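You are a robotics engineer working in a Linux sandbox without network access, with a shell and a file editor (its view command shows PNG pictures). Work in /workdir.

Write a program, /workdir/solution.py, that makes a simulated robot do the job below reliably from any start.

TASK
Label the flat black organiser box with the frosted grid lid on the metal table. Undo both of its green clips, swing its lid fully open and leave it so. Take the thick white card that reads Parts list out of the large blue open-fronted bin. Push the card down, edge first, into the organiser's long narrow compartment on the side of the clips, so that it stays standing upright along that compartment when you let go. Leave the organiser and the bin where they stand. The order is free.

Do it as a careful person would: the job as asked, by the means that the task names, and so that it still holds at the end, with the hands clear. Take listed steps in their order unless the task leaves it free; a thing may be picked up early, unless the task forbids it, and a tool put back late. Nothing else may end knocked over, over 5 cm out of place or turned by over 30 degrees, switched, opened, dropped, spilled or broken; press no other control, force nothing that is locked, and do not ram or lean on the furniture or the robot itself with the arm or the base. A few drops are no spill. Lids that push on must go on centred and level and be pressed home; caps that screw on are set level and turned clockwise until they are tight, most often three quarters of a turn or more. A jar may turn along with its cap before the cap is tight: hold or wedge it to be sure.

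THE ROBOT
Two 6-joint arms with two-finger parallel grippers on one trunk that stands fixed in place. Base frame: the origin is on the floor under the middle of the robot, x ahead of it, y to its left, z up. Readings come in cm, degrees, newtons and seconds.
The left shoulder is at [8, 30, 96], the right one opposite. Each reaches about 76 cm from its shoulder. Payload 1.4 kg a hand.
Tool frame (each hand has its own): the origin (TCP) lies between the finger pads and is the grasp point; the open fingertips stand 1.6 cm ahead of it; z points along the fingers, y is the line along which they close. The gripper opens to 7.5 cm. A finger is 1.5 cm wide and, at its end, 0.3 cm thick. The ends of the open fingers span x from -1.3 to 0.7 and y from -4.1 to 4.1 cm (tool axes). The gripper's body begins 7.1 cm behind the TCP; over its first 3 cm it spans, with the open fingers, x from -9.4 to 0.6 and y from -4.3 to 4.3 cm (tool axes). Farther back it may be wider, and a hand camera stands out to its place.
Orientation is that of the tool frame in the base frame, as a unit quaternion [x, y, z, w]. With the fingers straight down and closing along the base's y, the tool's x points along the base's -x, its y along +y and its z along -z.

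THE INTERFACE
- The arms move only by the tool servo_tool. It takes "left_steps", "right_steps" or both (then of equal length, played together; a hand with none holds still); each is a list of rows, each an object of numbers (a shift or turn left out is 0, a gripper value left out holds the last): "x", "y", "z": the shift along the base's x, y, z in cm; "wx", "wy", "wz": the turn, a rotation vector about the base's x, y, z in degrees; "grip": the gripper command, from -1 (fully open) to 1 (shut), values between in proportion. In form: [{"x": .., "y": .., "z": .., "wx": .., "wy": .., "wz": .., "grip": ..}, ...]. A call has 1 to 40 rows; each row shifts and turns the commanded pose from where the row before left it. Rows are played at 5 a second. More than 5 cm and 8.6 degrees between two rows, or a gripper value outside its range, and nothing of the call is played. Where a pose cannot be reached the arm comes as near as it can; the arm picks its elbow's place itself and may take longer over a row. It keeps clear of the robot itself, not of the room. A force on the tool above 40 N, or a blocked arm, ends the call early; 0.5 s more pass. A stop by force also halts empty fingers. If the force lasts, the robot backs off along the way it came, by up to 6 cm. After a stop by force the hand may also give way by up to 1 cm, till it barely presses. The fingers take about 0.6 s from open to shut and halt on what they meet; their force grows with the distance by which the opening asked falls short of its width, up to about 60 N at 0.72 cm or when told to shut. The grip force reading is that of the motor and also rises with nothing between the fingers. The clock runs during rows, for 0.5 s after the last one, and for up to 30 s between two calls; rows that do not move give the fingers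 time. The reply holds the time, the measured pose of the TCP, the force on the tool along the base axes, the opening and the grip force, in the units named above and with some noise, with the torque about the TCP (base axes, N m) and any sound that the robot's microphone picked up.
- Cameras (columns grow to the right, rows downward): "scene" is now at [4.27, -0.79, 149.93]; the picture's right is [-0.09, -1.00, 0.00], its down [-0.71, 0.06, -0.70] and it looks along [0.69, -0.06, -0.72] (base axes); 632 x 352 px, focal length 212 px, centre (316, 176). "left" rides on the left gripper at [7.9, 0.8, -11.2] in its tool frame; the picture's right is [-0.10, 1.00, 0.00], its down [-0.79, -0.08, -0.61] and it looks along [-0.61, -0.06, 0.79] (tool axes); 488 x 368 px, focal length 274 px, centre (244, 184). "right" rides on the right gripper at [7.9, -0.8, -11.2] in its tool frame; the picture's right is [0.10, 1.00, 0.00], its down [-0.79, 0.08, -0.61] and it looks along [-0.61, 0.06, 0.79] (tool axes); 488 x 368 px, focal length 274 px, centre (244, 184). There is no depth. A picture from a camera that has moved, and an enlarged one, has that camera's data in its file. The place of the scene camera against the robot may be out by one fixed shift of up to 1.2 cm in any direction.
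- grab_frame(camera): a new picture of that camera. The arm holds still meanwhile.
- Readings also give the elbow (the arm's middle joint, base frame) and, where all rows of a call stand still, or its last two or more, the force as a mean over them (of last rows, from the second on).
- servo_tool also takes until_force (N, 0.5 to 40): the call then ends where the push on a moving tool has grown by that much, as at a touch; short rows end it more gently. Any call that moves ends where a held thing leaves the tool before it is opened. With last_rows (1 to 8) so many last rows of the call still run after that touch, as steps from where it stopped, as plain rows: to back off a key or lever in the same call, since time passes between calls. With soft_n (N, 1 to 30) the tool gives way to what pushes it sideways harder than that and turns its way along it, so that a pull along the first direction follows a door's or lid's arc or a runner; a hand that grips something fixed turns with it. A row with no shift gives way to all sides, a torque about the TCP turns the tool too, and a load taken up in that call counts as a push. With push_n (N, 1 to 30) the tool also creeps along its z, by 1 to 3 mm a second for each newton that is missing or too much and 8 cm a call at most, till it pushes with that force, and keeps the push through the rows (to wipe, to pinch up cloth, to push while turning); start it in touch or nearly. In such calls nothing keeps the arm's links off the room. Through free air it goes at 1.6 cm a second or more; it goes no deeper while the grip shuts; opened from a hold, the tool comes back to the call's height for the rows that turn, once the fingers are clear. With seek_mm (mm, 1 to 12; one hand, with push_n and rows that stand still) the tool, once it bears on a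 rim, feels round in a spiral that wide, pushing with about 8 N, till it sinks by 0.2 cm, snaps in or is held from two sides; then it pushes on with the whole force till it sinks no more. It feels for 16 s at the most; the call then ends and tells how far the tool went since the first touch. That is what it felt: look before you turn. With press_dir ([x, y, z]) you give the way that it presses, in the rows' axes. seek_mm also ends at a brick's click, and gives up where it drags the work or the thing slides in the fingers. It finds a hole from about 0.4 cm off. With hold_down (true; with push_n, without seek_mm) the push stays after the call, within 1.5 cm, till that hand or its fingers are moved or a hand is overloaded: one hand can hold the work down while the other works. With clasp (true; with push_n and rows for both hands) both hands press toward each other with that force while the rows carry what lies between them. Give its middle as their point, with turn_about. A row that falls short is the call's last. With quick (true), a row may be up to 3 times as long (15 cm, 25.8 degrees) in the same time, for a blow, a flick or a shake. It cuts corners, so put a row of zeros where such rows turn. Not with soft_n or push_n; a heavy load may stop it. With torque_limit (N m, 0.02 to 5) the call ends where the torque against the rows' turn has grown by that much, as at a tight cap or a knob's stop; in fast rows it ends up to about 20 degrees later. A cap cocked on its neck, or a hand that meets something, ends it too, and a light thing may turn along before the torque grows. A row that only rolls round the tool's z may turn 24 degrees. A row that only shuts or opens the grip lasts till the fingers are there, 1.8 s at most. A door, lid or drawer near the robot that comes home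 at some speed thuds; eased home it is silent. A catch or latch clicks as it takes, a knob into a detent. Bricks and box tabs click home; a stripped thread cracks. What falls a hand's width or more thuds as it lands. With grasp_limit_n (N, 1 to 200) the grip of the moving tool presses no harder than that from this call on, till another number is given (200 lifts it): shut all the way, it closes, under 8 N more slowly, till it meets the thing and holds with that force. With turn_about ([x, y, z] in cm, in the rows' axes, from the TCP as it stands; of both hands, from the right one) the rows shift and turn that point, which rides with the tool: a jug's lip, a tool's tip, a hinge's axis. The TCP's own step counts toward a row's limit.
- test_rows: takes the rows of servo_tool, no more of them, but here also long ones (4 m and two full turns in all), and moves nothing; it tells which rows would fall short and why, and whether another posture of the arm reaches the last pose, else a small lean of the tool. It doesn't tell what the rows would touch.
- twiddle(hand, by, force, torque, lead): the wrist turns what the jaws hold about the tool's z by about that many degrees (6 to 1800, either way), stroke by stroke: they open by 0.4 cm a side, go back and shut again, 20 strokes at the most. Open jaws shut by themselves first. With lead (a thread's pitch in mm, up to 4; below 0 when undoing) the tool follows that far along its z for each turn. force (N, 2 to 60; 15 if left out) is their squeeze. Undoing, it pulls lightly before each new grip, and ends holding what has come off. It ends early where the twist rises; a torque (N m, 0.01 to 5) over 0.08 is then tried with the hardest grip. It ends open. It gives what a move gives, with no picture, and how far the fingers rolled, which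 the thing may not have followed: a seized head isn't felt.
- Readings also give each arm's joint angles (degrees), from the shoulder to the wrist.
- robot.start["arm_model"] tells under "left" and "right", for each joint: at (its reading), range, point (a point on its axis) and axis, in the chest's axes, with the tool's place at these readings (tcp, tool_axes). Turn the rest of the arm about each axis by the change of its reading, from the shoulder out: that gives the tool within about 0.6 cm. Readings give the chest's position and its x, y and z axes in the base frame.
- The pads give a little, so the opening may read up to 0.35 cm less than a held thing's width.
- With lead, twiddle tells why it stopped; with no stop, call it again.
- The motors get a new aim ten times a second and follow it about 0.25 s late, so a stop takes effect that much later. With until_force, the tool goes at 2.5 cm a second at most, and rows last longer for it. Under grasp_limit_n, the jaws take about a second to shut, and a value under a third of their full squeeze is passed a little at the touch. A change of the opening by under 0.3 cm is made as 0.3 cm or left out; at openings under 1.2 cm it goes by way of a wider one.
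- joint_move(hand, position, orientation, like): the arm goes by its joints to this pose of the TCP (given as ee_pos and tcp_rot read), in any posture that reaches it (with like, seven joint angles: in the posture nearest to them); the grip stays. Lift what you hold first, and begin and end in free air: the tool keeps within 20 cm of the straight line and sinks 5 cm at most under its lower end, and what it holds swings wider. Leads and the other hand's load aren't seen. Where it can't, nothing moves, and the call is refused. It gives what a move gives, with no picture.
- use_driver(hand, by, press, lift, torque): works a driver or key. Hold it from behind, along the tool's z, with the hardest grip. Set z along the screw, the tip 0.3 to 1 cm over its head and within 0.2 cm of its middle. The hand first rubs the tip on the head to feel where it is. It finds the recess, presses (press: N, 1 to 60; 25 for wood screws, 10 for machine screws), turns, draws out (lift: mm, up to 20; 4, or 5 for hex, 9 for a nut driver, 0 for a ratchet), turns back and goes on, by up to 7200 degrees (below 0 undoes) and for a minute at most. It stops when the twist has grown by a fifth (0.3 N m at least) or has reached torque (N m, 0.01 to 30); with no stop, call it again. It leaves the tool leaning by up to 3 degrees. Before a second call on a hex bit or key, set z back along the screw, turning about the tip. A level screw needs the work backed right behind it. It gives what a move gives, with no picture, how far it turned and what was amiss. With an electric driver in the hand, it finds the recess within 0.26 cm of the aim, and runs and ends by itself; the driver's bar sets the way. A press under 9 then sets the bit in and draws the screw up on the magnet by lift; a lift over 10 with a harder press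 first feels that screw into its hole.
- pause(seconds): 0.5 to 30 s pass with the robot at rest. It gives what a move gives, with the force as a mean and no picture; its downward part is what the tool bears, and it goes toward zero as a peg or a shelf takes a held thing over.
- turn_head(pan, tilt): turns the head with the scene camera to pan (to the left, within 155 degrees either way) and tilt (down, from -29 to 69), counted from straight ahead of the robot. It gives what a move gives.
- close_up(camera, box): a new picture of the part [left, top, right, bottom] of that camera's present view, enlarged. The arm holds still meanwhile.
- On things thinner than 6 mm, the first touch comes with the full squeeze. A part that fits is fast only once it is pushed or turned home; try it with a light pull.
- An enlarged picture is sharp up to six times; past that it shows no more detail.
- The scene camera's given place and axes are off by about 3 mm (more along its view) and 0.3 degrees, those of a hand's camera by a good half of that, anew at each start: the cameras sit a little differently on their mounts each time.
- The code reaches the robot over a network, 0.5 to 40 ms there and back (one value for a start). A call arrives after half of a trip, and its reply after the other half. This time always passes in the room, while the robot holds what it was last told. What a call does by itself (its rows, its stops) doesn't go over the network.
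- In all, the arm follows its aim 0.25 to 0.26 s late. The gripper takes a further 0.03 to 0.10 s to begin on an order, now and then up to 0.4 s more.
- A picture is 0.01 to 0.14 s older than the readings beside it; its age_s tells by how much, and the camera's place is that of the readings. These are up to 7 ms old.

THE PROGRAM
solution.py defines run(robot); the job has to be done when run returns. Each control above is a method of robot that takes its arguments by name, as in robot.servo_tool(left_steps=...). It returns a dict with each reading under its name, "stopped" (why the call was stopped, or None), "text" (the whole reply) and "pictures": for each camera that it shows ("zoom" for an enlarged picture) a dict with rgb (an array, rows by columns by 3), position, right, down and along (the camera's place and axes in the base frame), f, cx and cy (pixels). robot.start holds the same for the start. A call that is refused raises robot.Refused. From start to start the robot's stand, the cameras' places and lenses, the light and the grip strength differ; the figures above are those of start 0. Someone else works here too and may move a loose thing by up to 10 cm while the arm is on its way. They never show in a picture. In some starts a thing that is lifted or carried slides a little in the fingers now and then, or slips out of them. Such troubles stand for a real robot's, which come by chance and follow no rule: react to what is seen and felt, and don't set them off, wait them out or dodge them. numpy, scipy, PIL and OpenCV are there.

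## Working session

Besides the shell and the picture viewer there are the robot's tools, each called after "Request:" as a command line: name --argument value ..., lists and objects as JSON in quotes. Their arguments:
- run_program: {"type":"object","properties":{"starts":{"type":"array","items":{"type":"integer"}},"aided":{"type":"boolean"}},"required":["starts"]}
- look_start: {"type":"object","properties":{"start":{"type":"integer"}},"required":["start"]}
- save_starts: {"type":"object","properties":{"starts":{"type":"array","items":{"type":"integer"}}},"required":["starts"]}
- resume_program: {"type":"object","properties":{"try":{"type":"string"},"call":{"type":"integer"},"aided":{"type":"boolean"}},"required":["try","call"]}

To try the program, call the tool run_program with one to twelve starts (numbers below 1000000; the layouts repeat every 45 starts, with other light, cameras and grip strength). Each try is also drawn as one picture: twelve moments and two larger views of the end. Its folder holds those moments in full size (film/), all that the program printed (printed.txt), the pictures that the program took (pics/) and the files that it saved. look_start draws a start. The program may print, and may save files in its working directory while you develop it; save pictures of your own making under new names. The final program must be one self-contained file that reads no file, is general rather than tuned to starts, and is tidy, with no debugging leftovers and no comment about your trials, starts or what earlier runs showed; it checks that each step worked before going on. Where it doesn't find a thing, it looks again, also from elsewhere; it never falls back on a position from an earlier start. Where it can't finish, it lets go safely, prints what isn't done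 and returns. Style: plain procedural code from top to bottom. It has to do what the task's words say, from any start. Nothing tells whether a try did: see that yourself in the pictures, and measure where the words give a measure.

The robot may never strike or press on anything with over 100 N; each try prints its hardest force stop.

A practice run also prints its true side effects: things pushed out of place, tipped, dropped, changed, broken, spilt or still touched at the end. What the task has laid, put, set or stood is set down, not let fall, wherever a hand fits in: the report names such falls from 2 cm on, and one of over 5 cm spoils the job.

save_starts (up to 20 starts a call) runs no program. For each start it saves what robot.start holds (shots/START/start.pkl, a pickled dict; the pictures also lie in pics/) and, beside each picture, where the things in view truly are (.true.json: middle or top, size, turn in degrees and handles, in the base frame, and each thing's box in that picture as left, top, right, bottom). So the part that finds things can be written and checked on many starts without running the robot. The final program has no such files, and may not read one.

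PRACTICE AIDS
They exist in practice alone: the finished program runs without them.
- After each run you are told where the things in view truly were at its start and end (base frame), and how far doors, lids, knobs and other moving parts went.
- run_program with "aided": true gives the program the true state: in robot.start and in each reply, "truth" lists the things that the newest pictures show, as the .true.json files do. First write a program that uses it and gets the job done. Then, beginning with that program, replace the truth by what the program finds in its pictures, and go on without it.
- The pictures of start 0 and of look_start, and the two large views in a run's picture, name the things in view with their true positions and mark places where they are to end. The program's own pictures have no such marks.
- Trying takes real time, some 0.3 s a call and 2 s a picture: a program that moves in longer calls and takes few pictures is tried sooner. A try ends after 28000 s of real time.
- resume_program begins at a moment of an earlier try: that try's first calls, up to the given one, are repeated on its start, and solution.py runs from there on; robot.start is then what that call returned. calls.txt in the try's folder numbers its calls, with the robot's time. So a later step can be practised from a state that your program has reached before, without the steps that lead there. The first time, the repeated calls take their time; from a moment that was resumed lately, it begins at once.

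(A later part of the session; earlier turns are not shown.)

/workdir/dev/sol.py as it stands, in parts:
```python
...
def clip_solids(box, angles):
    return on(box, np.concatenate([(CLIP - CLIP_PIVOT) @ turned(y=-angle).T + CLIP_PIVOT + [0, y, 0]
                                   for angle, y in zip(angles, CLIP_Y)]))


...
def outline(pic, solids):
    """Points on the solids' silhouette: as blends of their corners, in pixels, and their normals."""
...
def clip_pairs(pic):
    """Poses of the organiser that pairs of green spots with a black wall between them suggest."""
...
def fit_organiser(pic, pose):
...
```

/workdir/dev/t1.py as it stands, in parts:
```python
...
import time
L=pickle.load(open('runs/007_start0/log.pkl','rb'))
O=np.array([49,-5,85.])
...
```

Request:
run_program --starts '[1,2,3,4]' --aided true

```text
start 1: the program ran to its end; ended at 209 s after 151 calls; force stops 0; side effects: manual on the floor; picture: runs/020_start1/film.png
truly, at the start (base frame, cm): near organiser front clip middle [45.7, -23.0, 89.3], turned to 0.0 degrees (shut 0.0, open 75.0); near organiser rear clip middle [45.7, -7.0, 89.3], turned to 0.0 degrees (shut 0.0, open 75.0); near organiser lid middle [53.6, -15.0, 90.4], turned to -0.0 degrees (shut 0.0, open 105.0); parts manual middle [56.0, 8.9, 93.6], turned -90.0 degrees; parts organiser middle [54.0, -15.0, 87.5], turned 0.0 degrees; stacking bin middle [56.0, 17.0, 91.2], turned -90.0 degrees; front pull cord middle [73.7, -22.5, 86.1]; lid pull block middle [78.5, -21.2, 86.8], turned -90.0 degrees; cabinet latch middle [42.6, 54.7, 59.5], turned to -0.0 degrees (shut 0.0, open 90.0); rear pull cord middle [80.5, -21.0, 86.2]; control cabinet door middle [43.0, 32.1, 47.0], turned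 to 0.0 degrees (shut 0.0, open 115.0)
truly, at the end (base frame, cm): near organiser front clip middle [45.6, -23.0, 89.3], turned to 0.0 degrees (shut 0.0, open 75.0); near organiser rear clip middle [45.6, -7.0, 89.3], turned to 0.0 degrees (shut 0.0, open 75.0); near organiser lid middle [53.6, -15.0, 90.4], turned to -0.0 degrees (shut 0.0, open 105.0); parts manual middle [3.1, -59.0, 0.6], turned 171.0 degrees; near organiser compartment top [50.3, -15.0, 85.4], turned 0.0 degrees; parts organiser middle [54.0, -15.0, 87.5], turned 0.0 degrees; stacking bin middle [56.0, 17.0, 91.2], turned -90.0 degrees
truly, parts that move: near organiser front clip turns from 0 (shut) to 75 (open) degrees: 0 at the start, 0 to 0.2 on the way, 0 at the end; near organiser rear clip turns from 0 (shut) to 75 (open) degrees: 0 at the start, 0 to 0 on the way, 0 at the end; near organiser lid turns from 0 (shut) to 105 (open) degrees: -0 at the start, -0 to -0 on the way, -0 at the end; cabinet latch turns from 0 (shut) to 90 (open) degrees: -0 at the start, -0 to -0 on the way, -0 at the end; control cabinet door turns from 0 (shut) to 115 (open) degrees: 0 at the start, 0 to 0 on the way, 0 at the end; waffle iron lid turns from 0 (shut) to 100 (open) degrees: -0 at the start, -0 to -0 on the way, -0 at the end; browning dial turns from 0 (shut) to 240 (open) degrees: 0 at the start, 0 to 0 on the way, 0 at the end
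s so far: 5
NOTE t 178.3 stops so far: 5
TRUE t178.3 clips[0.0][0.0] lid[-0.0] org[[54.0, -15.0, 87.5], 0.0, 0] card[[56.0, 8.9, 93.6], -90.0, 0, [85.4, 101.9]]
NOTE t 180.3 stops so far: 5
NOTE t 181.0 stops so far: 5
NOTE t 182.6 stops so far: 5
NOTE t 183.3 stops so far: 5
NOTE t 184.6 stops so far: 5
1.15 TRUE t184.6 clips[0.0][0.0] lid[-0.0] org[[54.0, -15.0, 87.5], 0.0, 0] card[[56.0, 8.8, 93.7], -91.0, 2, [85.4, 101.9]]
NOTE t 185.9 stops so far: 5
TRUE t185.9 clips[0.0][0.0] lid[-0.0] org[[54.0, -15.0, 87.5], 0.0, 0] card[[55.5, 9.1, 97.0], -91.0, 5, [88.4, 105.7]]
NOTE t 187.7 stops so far: 5
TRUE t187.7 clips[0.0][0.0] lid[-0.0] org[[54.0, -15.0, 87.5], 0.0, 0] card[[55.9, 8.8, 107.0], -91.0, 5, [98.3, 115.7]]
NOTE t 190.8 stops so far: 5
TRUE t190.8 clips[0.0][0.0] lid[-0.0] org[[54.0, -15.0, 87.5], 0.0, 0] card[[48.4, -10.7, 109.7], -179.0, 1, [101.3, 118.1]]
NOTE t 192.1 stops so far: 5
NOTE t 192.8 stops so far: 5
TRUE t192.8 clips[0.0][0.0] lid[-0.0] org[[54.0, -15.0, 87.5], 0.0, 0] card[[50.5, -16.4, 99.6], 179.0, 4, [91.2, 108.1]]
NOTE t 193.8 stops so far: 5
NOTE t 194.7 stops so far: 5
TRUE t194.7 clips[0.0][0.0] lid[-0.0] org[[54.0, -15.0, 87.5], 0.0, 0] card[[51.1, -17.3, 99.3], 178.0, 9, [90.8, 107.8]]
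NOTE t 195.9 stops so far: 5
[-3.37  2.55 19.73]  0.0, 0] card[[51.1, -17.3, 99.3], 178.0, 10, [90.8, 107.8]]
NOTE t 197.0 stops so far: 5
[-3.41  2.44 19.67]  0.0, 0] card[[51.0, -17.3, 99.2], 178.0, 10, [90.8, 107.7]]
NOTE t 198.2 stops so far: 5
[-3.63  2.19 19.48]  0.0, 0] card[[50.8, -17.5, 99.1], 177.0, 11, [90.8, 107.3]]
NOTE t 199.3 stops so far: 5
[-3.69  2.05 19.39]  0.0, 0] card[[50.7, -17.6, 99.0], 177.0, 12, [90.8, 107.2]]
NOTE t 200.3 stops so far: 5
 0.0, 0] card[[49.5, -17.5, 98.8], 171.0, 19, [90.8, 106.8]]
NOTE t 201.3 stops so far: 5
JUMP parts manual [48.8, -17.6, 98.2] -> [48.2, -19.3, 96.5] 160.0 51 t 202.2 L [50.14, -12.04, 95.53] R [26.91, -38.27, 104.24]
NOTE t 202.2 stops so far: 5
 0.0, 0] card[[48.2, -19.3, 96.5], 160.0, 51, [90.8, 102.2]]
JUMP parts manual [48.2, -19.3, 96.5] -> [46.5, -25.3, 91.9] 80.0 88 t 203.4 L [49.87, -11.8, 100.08] R [26.93, -38.28, 104.24]
NOTE t 203.4 stops so far: 5
JUMP parts manual [46.5, -25.3, 91.9] -> [3.1, -59.0, 0.6] 171.0 90 t 205.3 L [31.49, -11.55, 102.9] R [26.93, -38.28, 104.24]
NOTE t 205.3 heard: thud, thud stops so far: 5
NOTE t 209.2 stops so far: 5
TRUE t209.2 clips[0.0][0.0] lid[-0.0] org[[54.0, -15.0, 87.5], 0.0, 0] card[[3.1, -59.0, 0.6], 171.0, 90, [0.0, 1.2]]

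start 2: the program ran to its end; ended at 168 s after 139 calls; force stops 0; side effects: violet bin tipped; violet bin on the floor; violet bin was pushed out of place; organiser was pushed out of place; manual was dropped, not set down; violet bin was to be left alone; picture: runs/020_start2/film.png
truly, at the start (base frame, cm): near organiser front clip middle [45.7, -18.0, 89.3], turned to 0.0 degrees (shut 0.0, open 75.0); near organiser rear clip middle [45.7, -2.0, 89.3], turned to 0.0 degrees (shut 0.0, open 75.0); near organiser lid middle [53.6, -10.0, 90.4], turned to -0.0 degrees (shut 0.0, open 105.0); parts manual middle [56.0, 13.9, 93.6], turned -90.0 degrees; near organiser compartment top [50.3, -10.0, 85.4], turned 0.0 degrees; parts organiser middle [54.0, -10.0, 87.5], turned 0.0 degrees; stacking bin middle [56.0, 22.0, 91.2], turned -90.0 degrees; front pull cord middle [73.7, -17.5, 86.1]; lid pull block middle [78.5, -16.2, 86.8], turned -90.0 degrees; rear pull cord middle [80.5, -16.0, 86.2]; cabinet latch middle [42.6, 59.7, 59.5], turned to -0.0 degrees (shut 0.0, open 90.0); control cabinet door middle [43.0, 37.1, 47.0], turned to 0.0 degrees (shut 0.0, open 115.0)
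truly, at the end (base frame, cm): near organiser front clip middle [51.8, -16.6, 87.0], turned to 75.0 degrees (shut 0.0, open 75.0); near organiser rear clip middle [63.7, -5.9, 87.0], turned to 75.0 degrees (shut 0.0, open 75.0); near organiser lid middle [70.7, -25.7, 97.8], turned to 105.0 degrees (shut 0.0, open 105.0)
truly, parts that move: near organiser front clip turns from 0 (shut) to 75 (open) degrees: 0 at the start, 0 to 75 on the way, 75 at the end; near organiser rear clip turns from 0 (shut) to 75 (open) degrees: 0 at the start, 0 to 75 on the way, 75 at the end; near organiser lid turns from 0 (shut) to 105 (open) degrees: -0 at the start, -0 to 105 on the way, 105 at the end; cabinet latch turns from 0 (shut) to 90 (open) degrees: -0 at the start, -0 to -0 on the way, -0 at the end; control cabinet door turns from 0 (shut) to 115 (open) degrees: 0 at the start, 0 to 0 on the way, 0 at the end; waffle iron lid turns from 0 (shut) to 100 (open) degrees: -0 at the start, -0 to -0 on the way, -0 at the end; browning dial turns from 0 (shut) to 240 (open) degrees: 0 at the start, 0 to 0 on the way, 0 at the end
75.0] lid[105.0] org[[54.7, -10.1, 87.5], 1.0, 0] card[[54.9, 14.3, 103.7], -92.0, 9, [94.4, 113.1]]
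JUMP stacking bin [54.9, 24.9, 101.6] -> [60.5, -2.7, 106.0] -176.0 15 t 149.4 L [50.78, -0.4, 115.84] R [26.47, -38.21, 103.93]
JUMP parts organiser [54.7, -10.1, 87.5] -> [58.4, -16.1, 87.5] -28.0 0 t 149.4 L [50.78, -0.4, 115.84] R [26.47, -38.21, 103.93]
TRUE t149.4 clips[75.0][75.0] lid[105.0] org[[58.4, -16.1, 87.5], -28.0, 0] card[[51.0, -3.3, 111.1], -176.0, 13, [102.9, 119.3]]
JUMP stacking bin [60.5, -2.7, 106.0] -> [60.5, -9.3, 97.3] 178.0 9 t 150.7 L [50.08, -6.86, 106.26] R [26.47, -38.21, 103.94]
JUMP parts organiser [58.4, -16.1, 87.5] -> [62.3, -17.1, 87.5] -43.0 0 t 150.7 L [50.08, -6.86, 106.26] R [26.47, -38.21, 103.94]
TRUE t151.4 clips[75.0][75.0] lid[105.0] org[[63.0, -17.3, 87.5], -44.0, 0] card[[50.8, -9.8, 100.6], 179.0, 7, [91.6, 109.6]]
JUMP stacking bin [61.0, -9.7, 97.1] -> [62.2, -10.4, 96.4] 178.0 3 t 152.3 L [51.12, -7.4, 104.15] R [26.48, -38.21, 103.95]
JUMP parts organiser [63.0, -17.3, 87.5] -> [64.0, -18.0, 87.5] -47.0 0 t 152.3 L [51.12, -7.4, 104.15] R [26.48, -38.21, 103.95]
TRUE t153.2 clips[75.0][75.0] lid[105.0] org[[64.0, -18.0, 87.5], -47.0, 0] card[[51.7, -10.1, 99.0], 178.0, 2, [90.6, 107.5]]
[-3.72  2.78 18.7 ] -47.0, 0] card[[51.7, -10.0, 99.0], 178.0, 2, [90.5, 107.4]]
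[-3.69  2.79 18.45] -47.0, 0] card[[51.8, -10.0, 98.8], 178.0, 2, [90.5, 107.2]]
[-3.7   2.84 18.1 ] -48.0, 0] card[[51.8, -10.0, 98.6], 178.0, 3, [90.3, 106.9]]
[-3.7   2.87 17.84] -48.0, 0] card[[51.8, -10.1, 98.4], 177.0, 3, [90.0, 106.8]]
JUMP stacking bin [62.4, -10.7, 96.3] -> [63.2, -9.9, 96.6] -179.0 17 t 158.9 L [51.22, -7.34, 99.75] R [26.48, -38.21, 103.97]
48.0, 0] card[[52.5, -9.7, 96.9], -179.0, 16, [87.3, 106.5]]
48.0, 0] card[[53.3, -10.0, 96.8], 178.0, 17, [86.9, 106.7]]
JUMP parts manual [53.3, -10.0, 96.8] -> [51.0, -8.8, 96.1] -172.0 19 t 161.9 L [51.76, -7.01, 103.6] R [26.51, -38.22, 103.97]
JUMP stacking bin [62.7, -9.4, 96.5] -> [61.6, -8.1, 95.8] -172.0 19 t 161.9 L [51.76, -7.01, 103.6] R [26.51, -38.22, 103.97]
JUMP parts manual [51.0, -8.8, 96.1] -> [23.0, -8.1, 39.1] -35.0 105 t 163.8 L [31.03, -7.04, 104.62] R [26.52, -38.22, 103.97]
JUMP parts manual [23.0, -8.1, 39.1] -> [23.4, -7.5, 4.9] 161.0 60 t 167.5 L [27.07, 37.6, 104.19] R [26.52, -38.22, 103.98]
NOTE t 167.5 heard: thud, thud, thud
TRUE t167.5 clips[75.0][75.0] lid[105.0] org[[64.3, -18.6, 87.5], -48.0, 0] card[[23.4, -7.5, 4.9], 161.0, 60, [0.0, 9.8]]

start 3: the program crashed; ended at 189 s after 135 calls; force stops 0; side effects: none; picture: runs/020_start3/film.png
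truly, at the start (base frame, cm): near organiser front clip middle [50.7, -18.0, 89.3], turned to 0.0 degrees (shut 0.0, open 75.0); near organiser rear clip middle [50.7, -2.0, 89.3], turned to 0.0 degrees (shut 0.0, open 75.0); near organiser lid middle [58.6, -10.0, 90.4], turned to -0.0 degrees (shut 0.0, open 105.0); parts manual middle [61.0, 13.9, 93.6], turned -90.0 degrees; near organiser compartment top [55.3, -10.0, 85.4], turned 0.0 degrees; stacking bin middle [61.0, 22.0, 91.2], turned -90.0 degrees; parts organiser middle [59.0, -10.0, 87.5], turned 0.0 degrees; front pull cord middle [78.7, -17.5, 86.1]; cabinet latch middle [47.6, 59.7, 59.5], turned to -0.0 degrees (shut 0.0, open 90.0); control cabinet door middle [48.0, 37.1, 47.0], turned to 0.0 degrees (shut 0.0, open 115.0); round flask middle [81.8, 39.5, 91.8], turned -90.0 degrees
truly, at the end (base frame, cm): near organiser front clip middle [50.7, -18.0, 89.3], turned to 0.0 degrees (shut 0.0, open 75.0); near organiser rear clip middle [50.6, -2.0, 89.3], turned to 0.0 degrees (shut 0.0, open 75.0); near organiser lid middle [58.6, -10.0, 90.4], turned to -0.0 degrees (shut 0.0, open 105.0); parts manual middle [60.2, 13.9, 93.7], turned -90.0 degrees; near organiser compartment top [55.3, -10.0, 85.4], turned 0.0 degrees; stacking bin middle [61.0, 22.0, 91.2], turned -90.0 degrees; parts organiser middle [59.0, -10.0, 87.5], turned 0.0 degrees; batter tub middle [90.8, 8.7, 89.5], turned -90.0 degrees; round flask middle [81.8, 39.5, 91.8], turned -90.0 degrees; small bin middle [83.8, 39.5, 87.8], turned -91.0 degrees; front pull cord middle [78.7, -17.5, 86.1]; lid pull block middle [83.5, -16.2, 86.8], turned -90.0 degrees
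truly, parts that move: near organiser front clip turns from 0 (shut) to 75 (open) degrees: 0 at the start, 0 to 0 on the way, 0 at the end; near organiser rear clip turns from 0 (shut) to 75 (open) degrees: 0 at the start, 0 to 0 on the way, 0 at the end; near organiser lid turns from 0 (shut) to 105 (open) degrees: -0 at the start, -0 to -0 on the way, -0 at the end; cabinet latch turns from 0 (shut) to 90 (open) degrees: -0 at the start, -0 to -0 on the way, -0 at the end; control cabinet door turns from 0 (shut) to 115 (open) degrees: 0 at the start, 0 to 0 on the way, 0 at the end; waffle iron lid turns from 0 (shut) to 100 (open) degrees: -0 at the start, -0 to -0 on the way, -0 at the end; browning dial turns from 0 (shut) to 240 (open) degrees: 0 at the start, 0 to 0 on the way, 0 at the end
 other arm; short by 1.0 cm and 0.0 degrees) stops so far: 5
NOTE t 161.6 right hand out of reach, approached as far as the arm can: row 1 (row 1: the arm would meet the other arm; short by 1.0 cm and 0.0 degrees) stops so far: 5
NOTE t 163.5 stops so far: 5
NOTE t 164.8 stops so far: 5
NOTE t 167.1 left hand out of reach, approached as far as the arm can: row 9 (row 9: the arm would meet the other arm; short by 0.5 cm and 0.0 degrees) stops so far: 5
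NOTE t 167.8 left hand out of reach, approached as far as the arm can: row 1 (row 1: the arm would meet the other arm; short by 2.9 cm and 2.0 degrees) stops so far: 5
NOTE t 169.1 stops so far: 5
NOTE t 172.4 stops so far: 5
box [58.4  -9.75 85.88] 0.3 [-0.23  1.18]
TRUE t176.8 clips[0.0][0.0] lid[-0.0] org[[59.0, -10.0, 87.5], 0.0, 0] card[[61.0, 13.9, 93.6], -90.0, 0, [85.4, 101.9]]
NOTE t 179.0 stops so far: 5
NOTE t 181.4 stops so far: 5
NOTE t 182.1 stops so far: 5
TRUE t182.1 clips[0.0][0.0] lid[-0.0] org[[59.0, -10.0, 87.5], 0.0, 0] card[[61.0, 13.9, 93.6], -90.0, 0, [85.4, 101.9]]
NOTE t 183.8 stops so far: 5
NOTE t 184.6 stops so far: 5
NOTE t 186.1 stops so far: 5
NOTE t 186.8 stops so far: 5
NOTE t 187.9 stops so far: 5
1.17 TRUE t187.9 clips[0.0][0.0] lid[-0.0] org[[59.0, -10.0, 87.5], 0.0, 0] card[[61.0, 13.7, 93.7], -90.0, 1, [85.4, 101.9]]
NOTE t 189.4 stops so far: 5 stopped in row 4 (left hand): the held thing left the tool; the commanded pose is now the measured one
TRUE t189.4 clips[0.0][0.0] lid[-0.0] org[[59.0, -10.0, 87.5], 0.0, 0] card[[60.2, 14.0, 93.7], -90.0, 2, [85.4, 101.9]]
Traceback (most recent call last):
  File "solution.py", line 487, in run
    try: _run(Spy(robot))
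         ~~~~^^^^^^^^^^^^
  File "solution.py", line 445, in run
    shift(robot,h,[0,0,6],step=2); print(truth()); shift(robot,h,[0,0,10],step=2); print(truth())
    ~~~~~^^^^^^^^^^^^^^^^^^^^^^^^
  File "solution.py", line 91, in shift
    play(robot, hand, [row] * min(40, count - first))
    ~~~~^^^^^^^^^^^^^^^^^^^^^^^^^^^^^^^^^^^^^^^^^^^^^
  File "solution.py", line 84, in play
    raise RuntimeError(f"the {hand} hand was stopped: {readings['stopped']}")
RuntimeError: the left hand was stopped: stopped in row 4 (left hand): the held thing left the tool; the commanded pose is now the measured one

start 4: the program ran to its end; ended at 116 s after 102 calls; force stops 0; side effects: manual on the floor; picture: runs/020_start4/film.png
truly, at the start (base frame, cm): near organiser front clip middle [40.7, -18.0, 89.3], turned to 0.0 degrees (shut 0.0, open 75.0); near organiser rear clip middle [40.7, -2.0, 89.3], turned to 0.0 degrees (shut 0.0, open 75.0); near organiser lid middle [48.6, -10.0, 90.4], turned to -0.0 degrees (shut 0.0, open 105.0); parts manual middle [51.0, 13.9, 93.6], turned -90.0 degrees; parts organiser middle [49.0, -10.0, 87.5], turned 0.0 degrees; stacking bin middle [51.0, 22.0, 91.2], turned -90.0 degrees; front pull cord middle [68.7, -17.5, 86.1]; lid pull block middle [73.5, -16.2, 86.8], turned -90.0 degrees; rear pull cord middle [75.5, -16.0, 86.2]; waffle iron lid middle [79.5, -34.6, 92.5], turned to -0.0 degrees (shut 0.0, open 100.0); waffle iron middle [79.9, -34.6, 87.7], turned -90.0 degrees; browning dial middle [80.5, -34.6, 95.4], turned to 0.0 degrees (shut 0.0, open 240.0); cabinet latch middle [37.6, 59.7, 59.5], turned to -0.0 degrees (shut 0.0, open 90.0); round flask middle [71.8, 39.5, 91.8], turned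 -90.0 degrees; control cabinet door middle [38.0, 37.1, 47.0], turned to 0.0 degrees (shut 0.0, open 115.0); paper towel middle [82.8, -34.0, 85.0], its own corners [[65.8, -23.0, 85.0], [65.8, -45.0, 85.0], [99.8, -45.0, 85.0], [99.8, -23.0, 85.0]], 100% lying open
truly, at the end (base frame, cm): near organiser front clip middle [43.9, -18.7, 87.0], turned to 75.0 degrees (shut 0.0, open 75.0); near organiser rear clip middle [44.5, -2.6, 89.3], turned to 0.0 degrees (shut 0.0, open 75.0); near organiser lid middle [52.9, -10.2, 90.4], turned to -0.0 degrees (shut 0.0, open 105.0); parts manual middle [18.0, -19.0, 4.3], turned -49.0 degrees; near organiser compartment top [49.6, -10.4, 85.4], turned 3.0 degrees; stacking bin middle [51.3, 22.4, 91.2], turned -89.0 degrees; parts organiser middle [53.3, -10.2, 87.5], turned 3.0 degrees
truly, parts that move: near organiser front clip turns from 0 (shut) to 75 (open) degrees: 0 at the start, 0 to 75 on the way, 75 at the end; near organiser rear clip turns from 0 (shut) to 75 (open) degrees: 0 at the start, 0 to 0 on the way, 0 at the end; near organiser lid turns from 0 (shut) to 105 (open) degrees: -0 at the start, -0 to 0.5 on the way, -0 at the end; waffle iron lid turns from 0 (shut) to 100 (open) degrees: -0 at the start, -0 to -0 on the way, -0 at the end; browning dial turns from 0 (shut) to 240 (open) degrees: 0 at the start, 0 to 0 on the way, 0 at the end; cabinet latch turns from 0 (shut) to 90 (open) degrees: -0 at the start, -0 to -0 on the way, -0 at the end; control cabinet door turns from 0 (shut) to 115 (open) degrees: 0 at the start, 0 to 0 on the way, 0 at the end
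organiser [50.9, -10.2, 88.2] -> [51.2, -10.1, 89.3] 2.0 15 t 65.2 L [26.92, 38.46, 104.0] R [44.95, -13.35, 97.16]
JUMP parts organiser [51.2, -10.1, 89.3] -> [52.0, -10.2, 90.8] 2.0 29 t 66.5 L [26.93, 38.46, 104.01] R [46.35, -13.55, 100.43]
JUMP parts organiser [52.0, -10.2, 90.8] -> [53.2, -10.2, 87.5] 3.0 0 t 67.6 L [26.93, 38.46, 104.02] R [48.31, -13.86, 104.53]
box [ 54.19 -11.91  85.81] -4.0 [74.56 68.28]
TRUE t81.6 clips[75.0][0.0] lid[-0.0] org[[53.2, -10.2, 87.5], 3.0, 0] card[[51.0, 13.9, 93.6], -90.0, 0, [85.4, 101.9]]
TRUE t86.2 clips[75.0][0.0] lid[-0.0] org[[53.2, -10.2, 87.5], 3.0, 0] card[[51.0, 13.9, 93.6], -90.0, 0, [85.4, 101.9]]
1.15 TRUE t92.2 clips[75.0][0.0] lid[-0.0] org[[53.2, -10.2, 87.5], 3.0, 0] card[[51.2, 14.2, 93.7], -90.0, 3, [85.4, 101.9]]
TRUE t93.5 clips[75.0][0.0] lid[-0.0] org[[53.2, -10.2, 87.5], 3.0, 0] card[[50.6, 14.6, 97.3], -90.0, 6, [88.7, 106.0]]
TRUE t95.3 clips[75.0][0.0] lid[-0.0] org[[53.2, -10.2, 87.5], 3.0, 0] card[[51.0, 14.3, 107.3], -90.0, 6, [98.7, 116.0]]
TRUE t98.4 clips[75.0][0.0] lid[-0.0] org[[53.2, -10.2, 87.5], 3.0, 0] card[[48.7, -5.1, 109.4], -178.0, 4, [100.9, 117.9]]
TRUE t100.4 clips[75.0][0.0] lid[-0.0] org[[53.2, -10.2, 87.5], 3.0, 0] card[[50.5, -11.1, 99.8], -180.0, 1, [91.5, 108.2]]
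TRUE t102.2 clips[75.0][0.0] lid[-0.0] org[[53.2, -10.2, 87.5], 3.0, 0] card[[50.7, -11.9, 99.1], 179.0, 5, [90.8, 107.4]]
[-3.65  2.31 19.69] , 3.0, 0] card[[50.6, -12.0, 99.1], 179.0, 5, [90.8, 107.3]]
[-3.67  2.28 19.56] , 3.0, 0] card[[50.6, -12.0, 99.1], 179.0, 6, [90.8, 107.3]]
[-3.79  2.12 19.48] , 3.0, 0] card[[50.6, -12.1, 99.1], 178.0, 6, [90.8, 107.3]]
[-3.8   2.07 19.42] , 3.0, 0] card[[50.6, -12.3, 99.0], 177.0, 8, [90.8, 107.3]]
, 3.0, 0] card[[49.6, -12.4, 99.0], 177.0, 9, [90.8, 107.3]]
JUMP parts manual [49.6, -12.4, 99.0] -> [48.5, -12.5, 98.7] 171.0 22 t 108.5 L [49.57, -7.35, 95.07] R [27.0, -38.16, 104.07]
JUMP parts manual [48.5, -12.5, 98.7] -> [47.1, -13.5, 97.3] 165.0 44 t 109.5 L [49.51, -7.33, 94.93] R [27.0, -38.16, 104.08]
 3.0, 0] card[[47.1, -13.5, 97.3], 165.0, 44, [90.8, 103.7]]
JUMP parts manual [47.1, -13.5, 97.3] -> [46.6, -15.6, 96.1] 85.0 80 t 110.6 L [49.37, -7.19, 100.23] R [27.0, -38.16, 104.08]
JUMP parts manual [46.6, -15.6, 96.1] -> [18.0, -19.0, 4.3] -46.0 70 t 112.5 L [31.14, -7.26, 103.04] R [27.0, -38.16, 104.09]
NOTE t 112.5 heard: thud
TRUE t116.2 clips[75.0][0.0] lid[-0.0] org[[53.3, -10.2, 87.5], 3.0, 0] card[[18.0, -19.0, 4.3], -49.0, 69, [0.0, 8.7]]
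```

```bash
cd /workdir; for s in 1 3; do echo == $s; grep -v "^NOTE t [0-9.]* stops so far" runs/020_start$s/printed.txt | cut -c1-210 | head -16; done; echo == 4; cut -c1-210 runs/020_start4/printed.txt | head -22; echo == 2; cut -c1-210 runs/020_start2/printed.txt | head -42
```

```text
== 1
box [ 53.88 -15.49  85.42] 0.1 [ 0.23 -0.09]
TRUE t5.3 clips[0.0][0.0] lid[-0.0] org[[54.0, -15.0, 87.5], 0.0, 0] card[[56.0, 8.9, 93.6], -90.0, 0, [85.4, 101.9]]
sight right [-0.09 -1.03 -0.14  2.12  0.64 -1.26] 0.9444444444444444
the left hand was stopped: stopped in row 25 (left hand): the arm was blocked (hand on something outside); the commanded pose is now the measured one
box [ 53.84 -15.47  85.46] 0.2 [ 0.21 -0.53]
TRUE t34.9 clips[0.0][0.0] lid[-0.0] org[[54.0, -15.0, 87.5], 0.0, 0] card[[56.0, 8.9, 93.6], -90.0, 0, [85.4, 101.9]]
sight right [-0.11 -1.06 -0.09  2.13  0.73 -1.29] 0.967032967032967
the left hand was stopped: stopped in row 25 (left hand): the arm was blocked (hand on something outside); the commanded pose is now the measured one
box [ 53.83 -15.46  85.48] 0.2 [ 0.17 -0.49]
TRUE t63.8 clips[0.0][0.0] lid[-0.0] org[[54.0, -15.0, 87.5], 0.0, 0] card[[56.0, 8.9, 93.6], -90.0, 0, [85.4, 101.9]]
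sight right [-0.09 -1.02 -0.11  2.2   0.69 -1.23] 0.9717514124293786
the left hand was stopped: stopped in row 25 (left hand): the arm was blocked (hand on something outside); the commanded pose is now the measured one
box [ 53.82 -15.46  85.46] 0.2 [-0.01 -0.75]
TRUE t92.8 clips[0.0][0.0] lid[-0.0] org[[54.0, -15.0, 87.5], 0.0, 0] card[[56.0, 8.9, 93.6], -90.0, 0, [85.4, 101.9]]
sight right [-0.06 -0.98 -0.06  2.15  1.15 -1.2 ] 0.9831460674157303
the left hand was stopped: stopped in row 25 (left hand): the arm was blocked (hand on something outside); the commanded pose is now the measured one
== 3
box [58.55 -9.6  85.85] 0.4 [-0.67 -0.52]
TRUE t5.5 clips[0.0][0.0] lid[-0.0] org[[59.0, -10.0, 87.5], 0.0, 0] card[[61.0, 13.9, 93.6], -90.0, 0, [85.4, 101.9]]
sight right [-0.47 -0.14  0.16  1.47  1.84  0.12] 0.9707317073170731
the left hand was stopped: stopped in row 25 (left hand): the arm was blocked (hand on something outside); the commanded pose is now the measured one
box [58.55 -9.6  85.84] 0.5 [-0.55 -1.2 ]
TRUE t35.5 clips[0.0][0.0] lid[-0.0] org[[59.0, -10.0, 87.5], 0.0, 0] card[[61.0, 13.9, 93.6], -90.0, 0, [85.4, 101.9]]
sight right [-0.43 -0.16  0.18  1.45  2.14  0.15] 0.9651741293532339
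the left hand was stopped: stopped in row 25 (left hand): the arm was blocked (hand on something outside); the commanded pose is now the measured one
box [58.55 -9.61 85.83] 0.4 [-0.66 -1.05]
TRUE t65.3 clips[0.0][0.0] lid[-0.0] org[[59.0, -10.0, 87.5], 0.0, 0] card[[61.0, 13.9, 93.6], -90.0, 0, [85.4, 101.9]]
sight right [-0.43 -0.13  0.18  1.43  2.21  0.07] 0.9655172413793104
the left hand was stopped: stopped in row 25 (left hand): the arm was blocked (hand on something outside); the commanded pose is now the measured one
box [58.55 -9.61 85.85] 0.4 [-0.6  -0.71]
TRUE t94.9 clips[0.0][0.0] lid[-0.0] org[[59.0, -10.0, 87.5], 0.0, 0] card[[61.0, 13.9, 93.6], -90.0, 0, [85.4, 101.9]]
sight right [-0.47 -0.13  0.18  1.31  1.93 -0.01] 0.9732620320855615
the left hand was stopped: stopped in row 25 (left hand): the arm was blocked (hand on something outside); the commanded pose is now the measured one
== 4
box [ 49.   -10.52  85.67] 0.2 [ 0.14 -0.16]
TRUE t5.4 clips[0.0][0.0] lid[-0.0] org[[49.0, -10.0, 87.5], 0.0, 0] card[[51.0, 13.9, 93.6], -90.0, 0, [85.4, 101.9]]
sight right [-0.09 -0.24  1.18  1.38 -2.56  1.34] 0.9644670050761421
sight right [-0.16 -0.19  1.22  1.32 -2.53  1.31] 0.9554455445544554
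0/1.5 3/2.5 12/3.5 20/2 40/2 58/2 72/2 80/2 box [ 49.91 -11.78  85.84] -7.0 [73.12 60.55]
TRUE t50.4 clips[74.5][0.0] lid[-0.0] org[[49.1, -10.0, 87.5], 0.0, 0] card[[51.0, 13.9, 93.6], -90.0, 0, [85.4, 101.9]]
sight right [-0.82  0.13  2.2   1.26  2.39 -2.5 ] 0.5616438356164384
JUMP parts organiser [50.1, -10.0, 87.5] -> [50.9, -10.2, 88.2] 3.0 5 t 63.9 L [26.92, 38.46, 104.0] R [44.06, -13.58, 94.77]
JUMP parts organiser [50.9, -10.2, 88.2] -> [51.2, -10.1, 89.3] 2.0 15 t 65.2 L [26.92, 38.46, 104.0] R [44.95, -13.35, 97.16]
JUMP parts organiser [51.2, -10.1, 89.3] -> [52.0, -10.2, 90.8] 2.0 29 t 66.5 L [26.93, 38.46, 104.01] R [46.35, -13.55, 100.43]
JUMP parts organiser [52.0, -10.2, 90.8] -> [53.2, -10.2, 87.5] 3.0 0 t 67.6 L [26.93, 38.46, 104.02] R [48.31, -13.86, 104.53]
box [ 54.19 -11.91  85.81] -4.0 [74.56 68.28]
TRUE t81.6 clips[75.0][0.0] lid[-0.0] org[[53.2, -10.2, 87.5], 3.0, 0] card[[51.0, 13.9, 93.6], -90.0, 0, [85.4, 101.9]]
TRUE t86.2 clips[75.0][0.0] lid[-0.0] org[[53.2, -10.2, 87.5], 3.0, 0] card[[51.0, 13.9, 93.6], -90.0, 0, [85.4, 101.9]]
1.15 TRUE t92.2 clips[75.0][0.0] lid[-0.0] org[[53.2, -10.2, 87.5], 3.0, 0] card[[51.2, 14.2, 93.7], -90.0, 3, [85.4, 101.9]]
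TRUE t93.5 clips[75.0][0.0] lid[-0.0] org[[53.2, -10.2, 87.5], 3.0, 0] card[[50.6, 14.6, 97.3], -90.0, 6, [88.7, 106.0]]
TRUE t95.3 clips[75.0][0.0] lid[-0.0] org[[53.2, -10.2, 87.5], 3.0, 0] card[[51.0, 14.3, 107.3], -90.0, 6, [98.7, 116.0]]
TRUE t98.4 clips[75.0][0.0] lid[-0.0] org[[53.2, -10.2, 87.5], 3.0, 0] card[[48.7, -5.1, 109.4], -178.0, 4, [100.9, 117.9]]
TRUE t100.4 clips[75.0][0.0] lid[-0.0] org[[53.2, -10.2, 87.5], 3.0, 0] card[[50.5, -11.1, 99.8], -180.0, 1, [91.5, 108.2]]
TRUE t102.2 clips[75.0][0.0] lid[-0.0] org[[53.2, -10.2, 87.5], 3.0, 0] card[[50.7, -11.9, 99.1], 179.0, 5, [90.8, 107.4]]
[-3.65  2.31 19.69] , 3.0, 0] card[[50.6, -12.0, 99.1], 179.0, 5, [90.8, 107.3]]
[-3.67  2.28 19.56] , 3.0, 0] card[[50.6, -12.0, 99.1], 179.0, 6, [90.8, 107.3]]
== 2
box [ 54.02 -10.15  85.86] -0.2 [-0.02 -0.01]
TRUE t5.3 clips[0.0][0.0] lid[-0.0] org[[54.0, -10.0, 87.5], 0.0, 0] card[[56.0, 13.9, 93.6], -90.0, 0, [85.4, 101.9]]
sight right [-0.5  -0.46  0.69 -2.26 -0.73  2.66] 0.9637305699481865
sight right [-0.6  -0.39  0.71 -2.17 -0.65  2.89] 0.9696969696969697
0/1.5 4/2.5 6/3.5 23/4.5 34/2 40/2 52/2 67/2 76/2 box [ 53.9  -10.44  86.  ] -1.6 [68.13  0.02]
TRUE t53.6 clips[75.0][0.0] lid[-0.0] org[[54.2, -10.1, 87.5], 0.0, 0] card[[56.0, 13.9, 93.6], -90.0, 0, [85.4, 101.9]]
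sight left [ 0.23  0.78  0.31  1.02  3.98 -1.12] 0.8757396449704142
sight left [ 0.14  0.78  0.32  1.16  3.62 -1.05] 0.8705882352941177
0/1.5 6/2.5 7/2 9/3 11/4 34/5 74/2 box [ 54.07 -10.26  86.11] -0.4 [76.01 75.65]
TRUE t97.4 clips[75.0][75.0] lid[-0.0] org[[54.2, -10.1, 87.5], 0.0, 0] card[[56.0, 13.9, 93.6], -90.0, 0, [85.4, 101.9]]
sight right [-0.43 -0.22  1.32 -3.89 -1.35  0.69] 0.9887640449438202
box [ 54.58 -10.23  86.13] 0.4 [75.36 75.78]
TRUE t128.5 clips[75.0][75.0] lid[105.0] org[[54.7, -10.1, 87.5], 1.0, 0] card[[56.0, 13.9, 93.6], -90.0, 0, [85.4, 101.9]]
TRUE t133.0 clips[75.0][75.0] lid[105.0] org[[54.7, -10.1, 87.5], 1.0, 0] card[[56.0, 13.9, 93.6], -90.0, 0, [85.4, 101.9]]
JUMP stacking bin [56.0, 22.0, 91.2] -> [56.4, 24.2, 91.2] -92.0 0 t 143.2 L [51.6, 13.37, 99.02] R [26.48, -38.2, 103.91]
1.51 TRUE t143.2 clips[75.0][75.0] lid[105.0] org[[54.7, -10.1, 87.5], 1.0, 0] card[[56.0, 13.6, 93.7], -92.0, 0, [85.4, 101.9]]
JUMP stacking bin [56.4, 24.2, 91.2] -> [54.9, 24.9, 92.5] -92.0 7 t 144.5 L [51.12, 13.78, 100.8] R [26.49, -38.21, 103.92]
TRUE t144.5 clips[75.0][75.0] lid[105.0] org[[54.7, -10.1, 87.5], 1.0, 0] card[[54.8, 14.4, 94.8], -92.0, 7, [85.7, 103.9]]
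JUMP stacking bin [54.9, 24.9, 92.5] -> [54.9, 24.9, 101.6] -92.0 9 t 146.2 L [51.36, 13.56, 109.85] R [26.47, -38.2, 103.92]
TRUE t146.2 clips[75.0][75.0] lid[105.0] org[[54.7, -10.1, 87.5], 1.0, 0] card[[54.9, 14.3, 103.7], -92.0, 9, [94.4, 113.1]]
JUMP stacking bin [54.9, 24.9, 101.6] -> [60.5, -2.7, 106.0] -176.0 15 t 149.4 L [50.78, -0.4, 115.84] R [26.47, -38.21, 103.93]
JUMP parts organiser [54.7, -10.1, 87.5] -> [58.4, -16.1, 87.5] -28.0 0 t 149.4 L [50.78, -0.4, 115.84] R [26.47, -38.21, 103.93]
TRUE t149.4 clips[75.0][75.0] lid[105.0] org[[58.4, -16.1, 87.5], -28.0, 0] card[[51.0, -3.3, 111.1], -176.0, 13, [102.9, 119.3]]
JUMP stacking bin [60.5, -2.7, 106.0] -> [60.5, -9.3, 97.3] 178.0 9 t 150.7 L [50.08, -6.86, 106.26] R [26.47, -38.21, 103.94]
JUMP parts organiser [58.4, -16.1, 87.5] -> [62.3, -17.1, 87.5] -43.0 0 t 150.7 L [50.08, -6.86, 106.26] R [26.47, -38.21, 103.94]
TRUE t151.4 clips[75.0][75.0] lid[105.0] org[[63.0, -17.3, 87.5], -44.0, 0] card[[50.8, -9.8, 100.6], 179.0, 7, [91.6, 109.6]]
JUMP stacking bin [61.0, -9.7, 97.1] -> [62.2, -10.4, 96.4] 178.0 3 t 152.3 L [51.12, -7.4, 104.15] R [26.48, -38.21, 103.95]
JUMP parts organiser [63.0, -17.3, 87.5] -> [64.0, -18.0, 87.5] -47.0 0 t 152.3 L [51.12, -7.4, 104.15] R [26.48, -38.21, 103.95]
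TRUE t153.2 clips[75.0][75.0] lid[105.0] org[[64.0, -18.0, 87.5], -47.0, 0] card[[51.7, -10.1, 99.0], 178.0, 2, [90.6, 107.5]]
[-3.72  2.78 18.7 ] -47.0, 0] card[[51.7, -10.0, 99.0], 178.0, 2, [90.5, 107.4]]
[-3.69  2.79 18.45] -47.0, 0] card[[51.8, -10.0, 98.8], 178.0, 2, [90.5, 107.2]]
[-3.7   2.84 18.1 ] -48.0, 0] card[[51.8, -10.0, 98.6], 178.0, 3, [90.3, 106.9]]
[-3.7   2.87 17.84] -48.0, 0] card[[51.8, -10.1, 98.4], 177.0, 3, [90.0, 106.8]]
JUMP stacking bin [62.4, -10.7, 96.3] -> [63.2, -9.9, 96.6] -179.0 17 t 158.9 L [51.22, -7.34, 99.75] R [26.48, -38.21, 103.97]
48.0, 0] card[[52.5, -9.7, 96.9], -179.0, 16, [87.3, 106.5]]
48.0, 0] card[[53.3, -10.0, 96.8], 178.0, 17, [86.9, 106.7]]
JUMP parts manual [53.3, -10.0, 96.8] -> [51.0, -8.8, 96.1] -172.0 19 t 161.9 L [51.76, -7.01, 103.6] R [26.51, -38.22, 103.97]
JUMP stacking bin [62.7, -9.4, 96.5] -> [61.6, -8.1, 95.8] -172.0 19 t 161.9 L [51.76, -7.01, 103.6] R [26.51, -38.22, 103.97]
JUMP parts manual [51.0, -8.8, 96.1] -> [23.0, -8.1, 39.1] -35.0 105 t 163.8 L [31.03, -7.04, 104.62] R [26.52, -38.22, 103.97]
JUMP parts manual [23.0, -8.1, 39.1] -> [23.4, -7.5, 4.9] 161.0 60 t 167.5 L [27.07, 37.6, 104.19] R [26.52, -38.22, 103.98]
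NOTE t 167.5 heard: thud, thud, thud
TRUE t167.5 clips[75.0][75.0] lid[105.0] org[[64.3, -18.6, 87.5], -48.0, 0] card[[23.4, -7.5, 4.9], 161.0, 60, [0.0, 9.8]]
```

View /workdir/runs/020_start2/film.png

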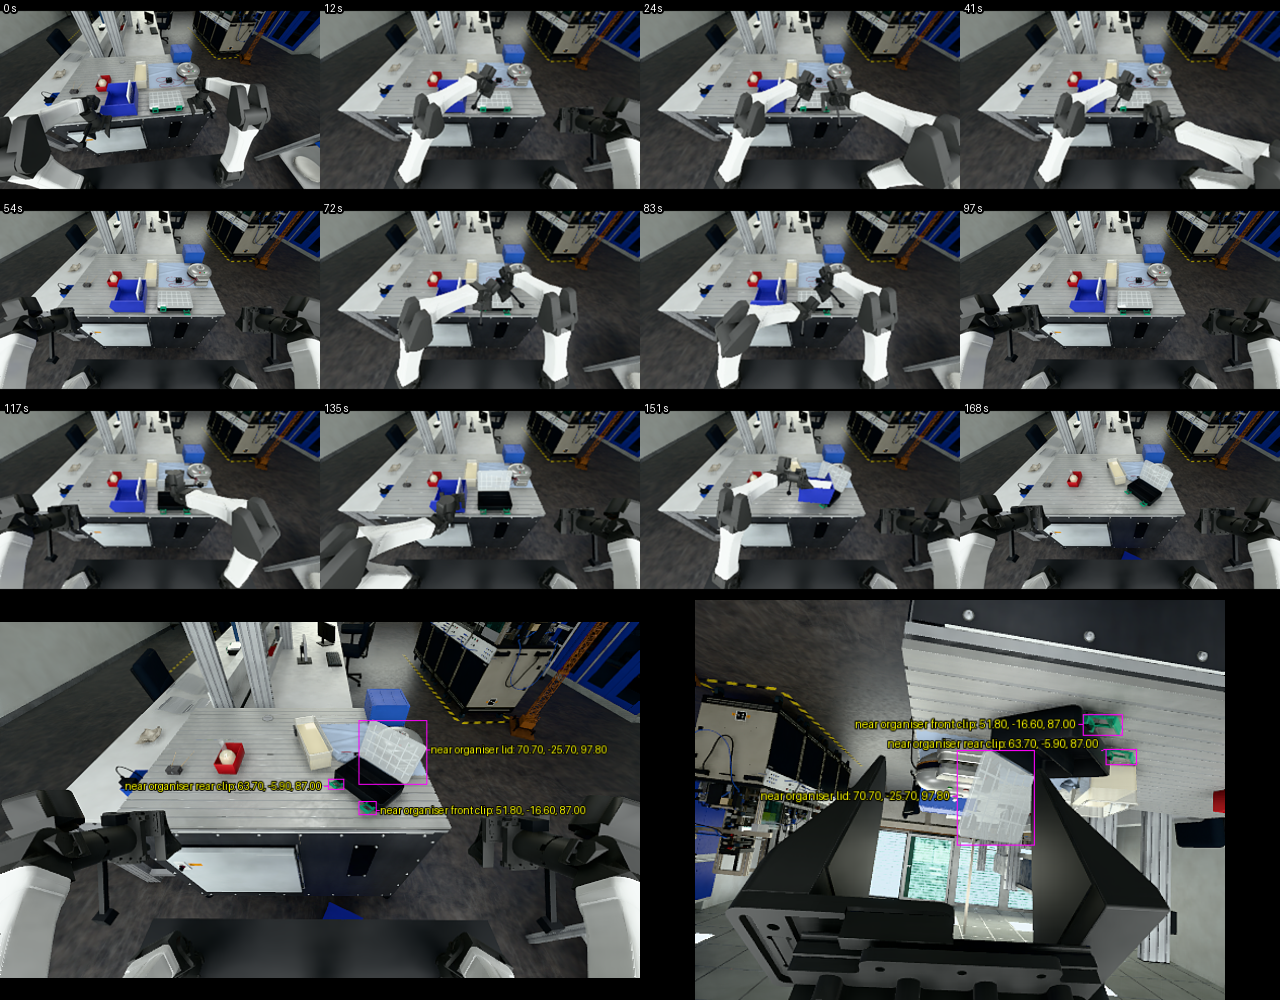

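```bash
cd /workdir; cat > dev/logs.py <<'E'
import pickle,glob,cv2,numpy as np
def entries(pattern,by=None,cam=None):
    for d in sorted(glob.glob('/workdir/runs/'+pattern)):
        try: L=pickle.load(open(d+'/log.pkl','rb'))
        except Exception: continue
        for i,e in enumerate(L):
            if (by is None or by in e['by']) and (cam is None or e['cam']==cam):
                e['name']=d.split('/')[-1].replace('start','s')+f':{i}'; e['i']=i; e['L']=L; yield e
def sheet(ims,cols,name='/workdir/tmp/a.png',k=1):
    h=max(i.shape[0] for i in ims); w=max(i.shape[1] for i in ims); rows=(len(ims)+cols-1)//cols
    W=np.zeros((h*rows,w*cols,3),np.uint8)
    for n,i in enumerate(ims): W[n//cols*h:n//cols*h+i.shape[0],n%cols*w:n%cols*w+i.shape[1]]=i
    cv2.imwrite(name,cv2.resize(W[:,:,::-1],None,fx=k,fy=k,interpolation=cv2.INTER_AREA))
def mark(pic,pts,text='',k=1):
    im=cv2.resize(np.ascontiguousarray(pic['rgb']),None,fx=k,fy=k,interpolation=cv2.INTER_CUBIC)
    for q in pts: cv2.circle(im,tuple(np.round(((q+.5)*k-.5)*16).astype(int)),12,(255,0,0),-1,cv2.LINE_AA,4)
    cv2.putText(im,text,(3,12),0,.45,(255,255,0),1); return im
E
cat > dev/t3.py <<'E'
import sys; sys.path.insert(0,'/workdir/dev'); from logs import *
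exec(open('/workdir/dev/sol.py').read())
np.set_printoptions(precision=1,suppress=True,linewidth=170)
ims=[]
for e in entries('020_start[24]','find_organiser','zoom'):
    whole=e['L'][e['i']-1]['pic']; p=clip_pairs(whole)[0]; b=fit_organiser(e['pic'],p)
    print(e['name'],p,b['origin'],b['yaw'],b['clips'],e['pic']['f'])
    ims.append(mark(e['pic'],outline(e['pic'],clip_solids(b,b['clips']))[1],e['name'],1.5))
sheet(ims[:6],2)
E
python3 dev/t3.py
```

```text
020_s2:4 [ 54.7 -10.1  86.1   0.6] [ 54.  -10.1  85.9] -0.22497218406958244 [-0. -0.] 778.4
020_s2:8 [ 54.7 -11.6  84.5  -8.6] [ 53.9 -10.4  86. ] -1.6087138007463544 [68.1  0. ] 731.9
020_s2:12 [ 53.9 -10.2  84.1   0.4] [ 54.1 -10.3  86.1] -0.44795226231298796 [76.  75.6] 787.5
020_s2:15 [ 54.6 -10.4  83.8  -0. ] [ 54.6 -10.2  86.1] 0.44452272564843437 [75.4 75.8] 797.9
020_s2:25 [ 64.4 -19.   83.8 -48.8] [ 64.2 -18.8  86.1] -48.36364321762324 [75.3 75. ] 687.1
020_s4:4 [ 50.  -10.7  85.4  -0. ] [ 49.  -10.5  85.7] 0.17080464673412482 [ 0.1 -0.2] 756.2
020_s4:8 [ 49.6 -11.9  84.1  -7.7] [ 49.9 -11.8  85.8] -6.982750759960281 [73.1 60.5] 704.2
020_s4:11 [ 54.3 -12.1  83.5  -4.8] [ 54.2 -11.9  85.8] -4.0440262090368755 [74.6 68.3] 764.2
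020_s4:21 [ 54.3 -12.1  83.5  -4.8] [ 54.2 -11.9  85.9] -4.059007458531179 [74.6 67.7] 764.2
```

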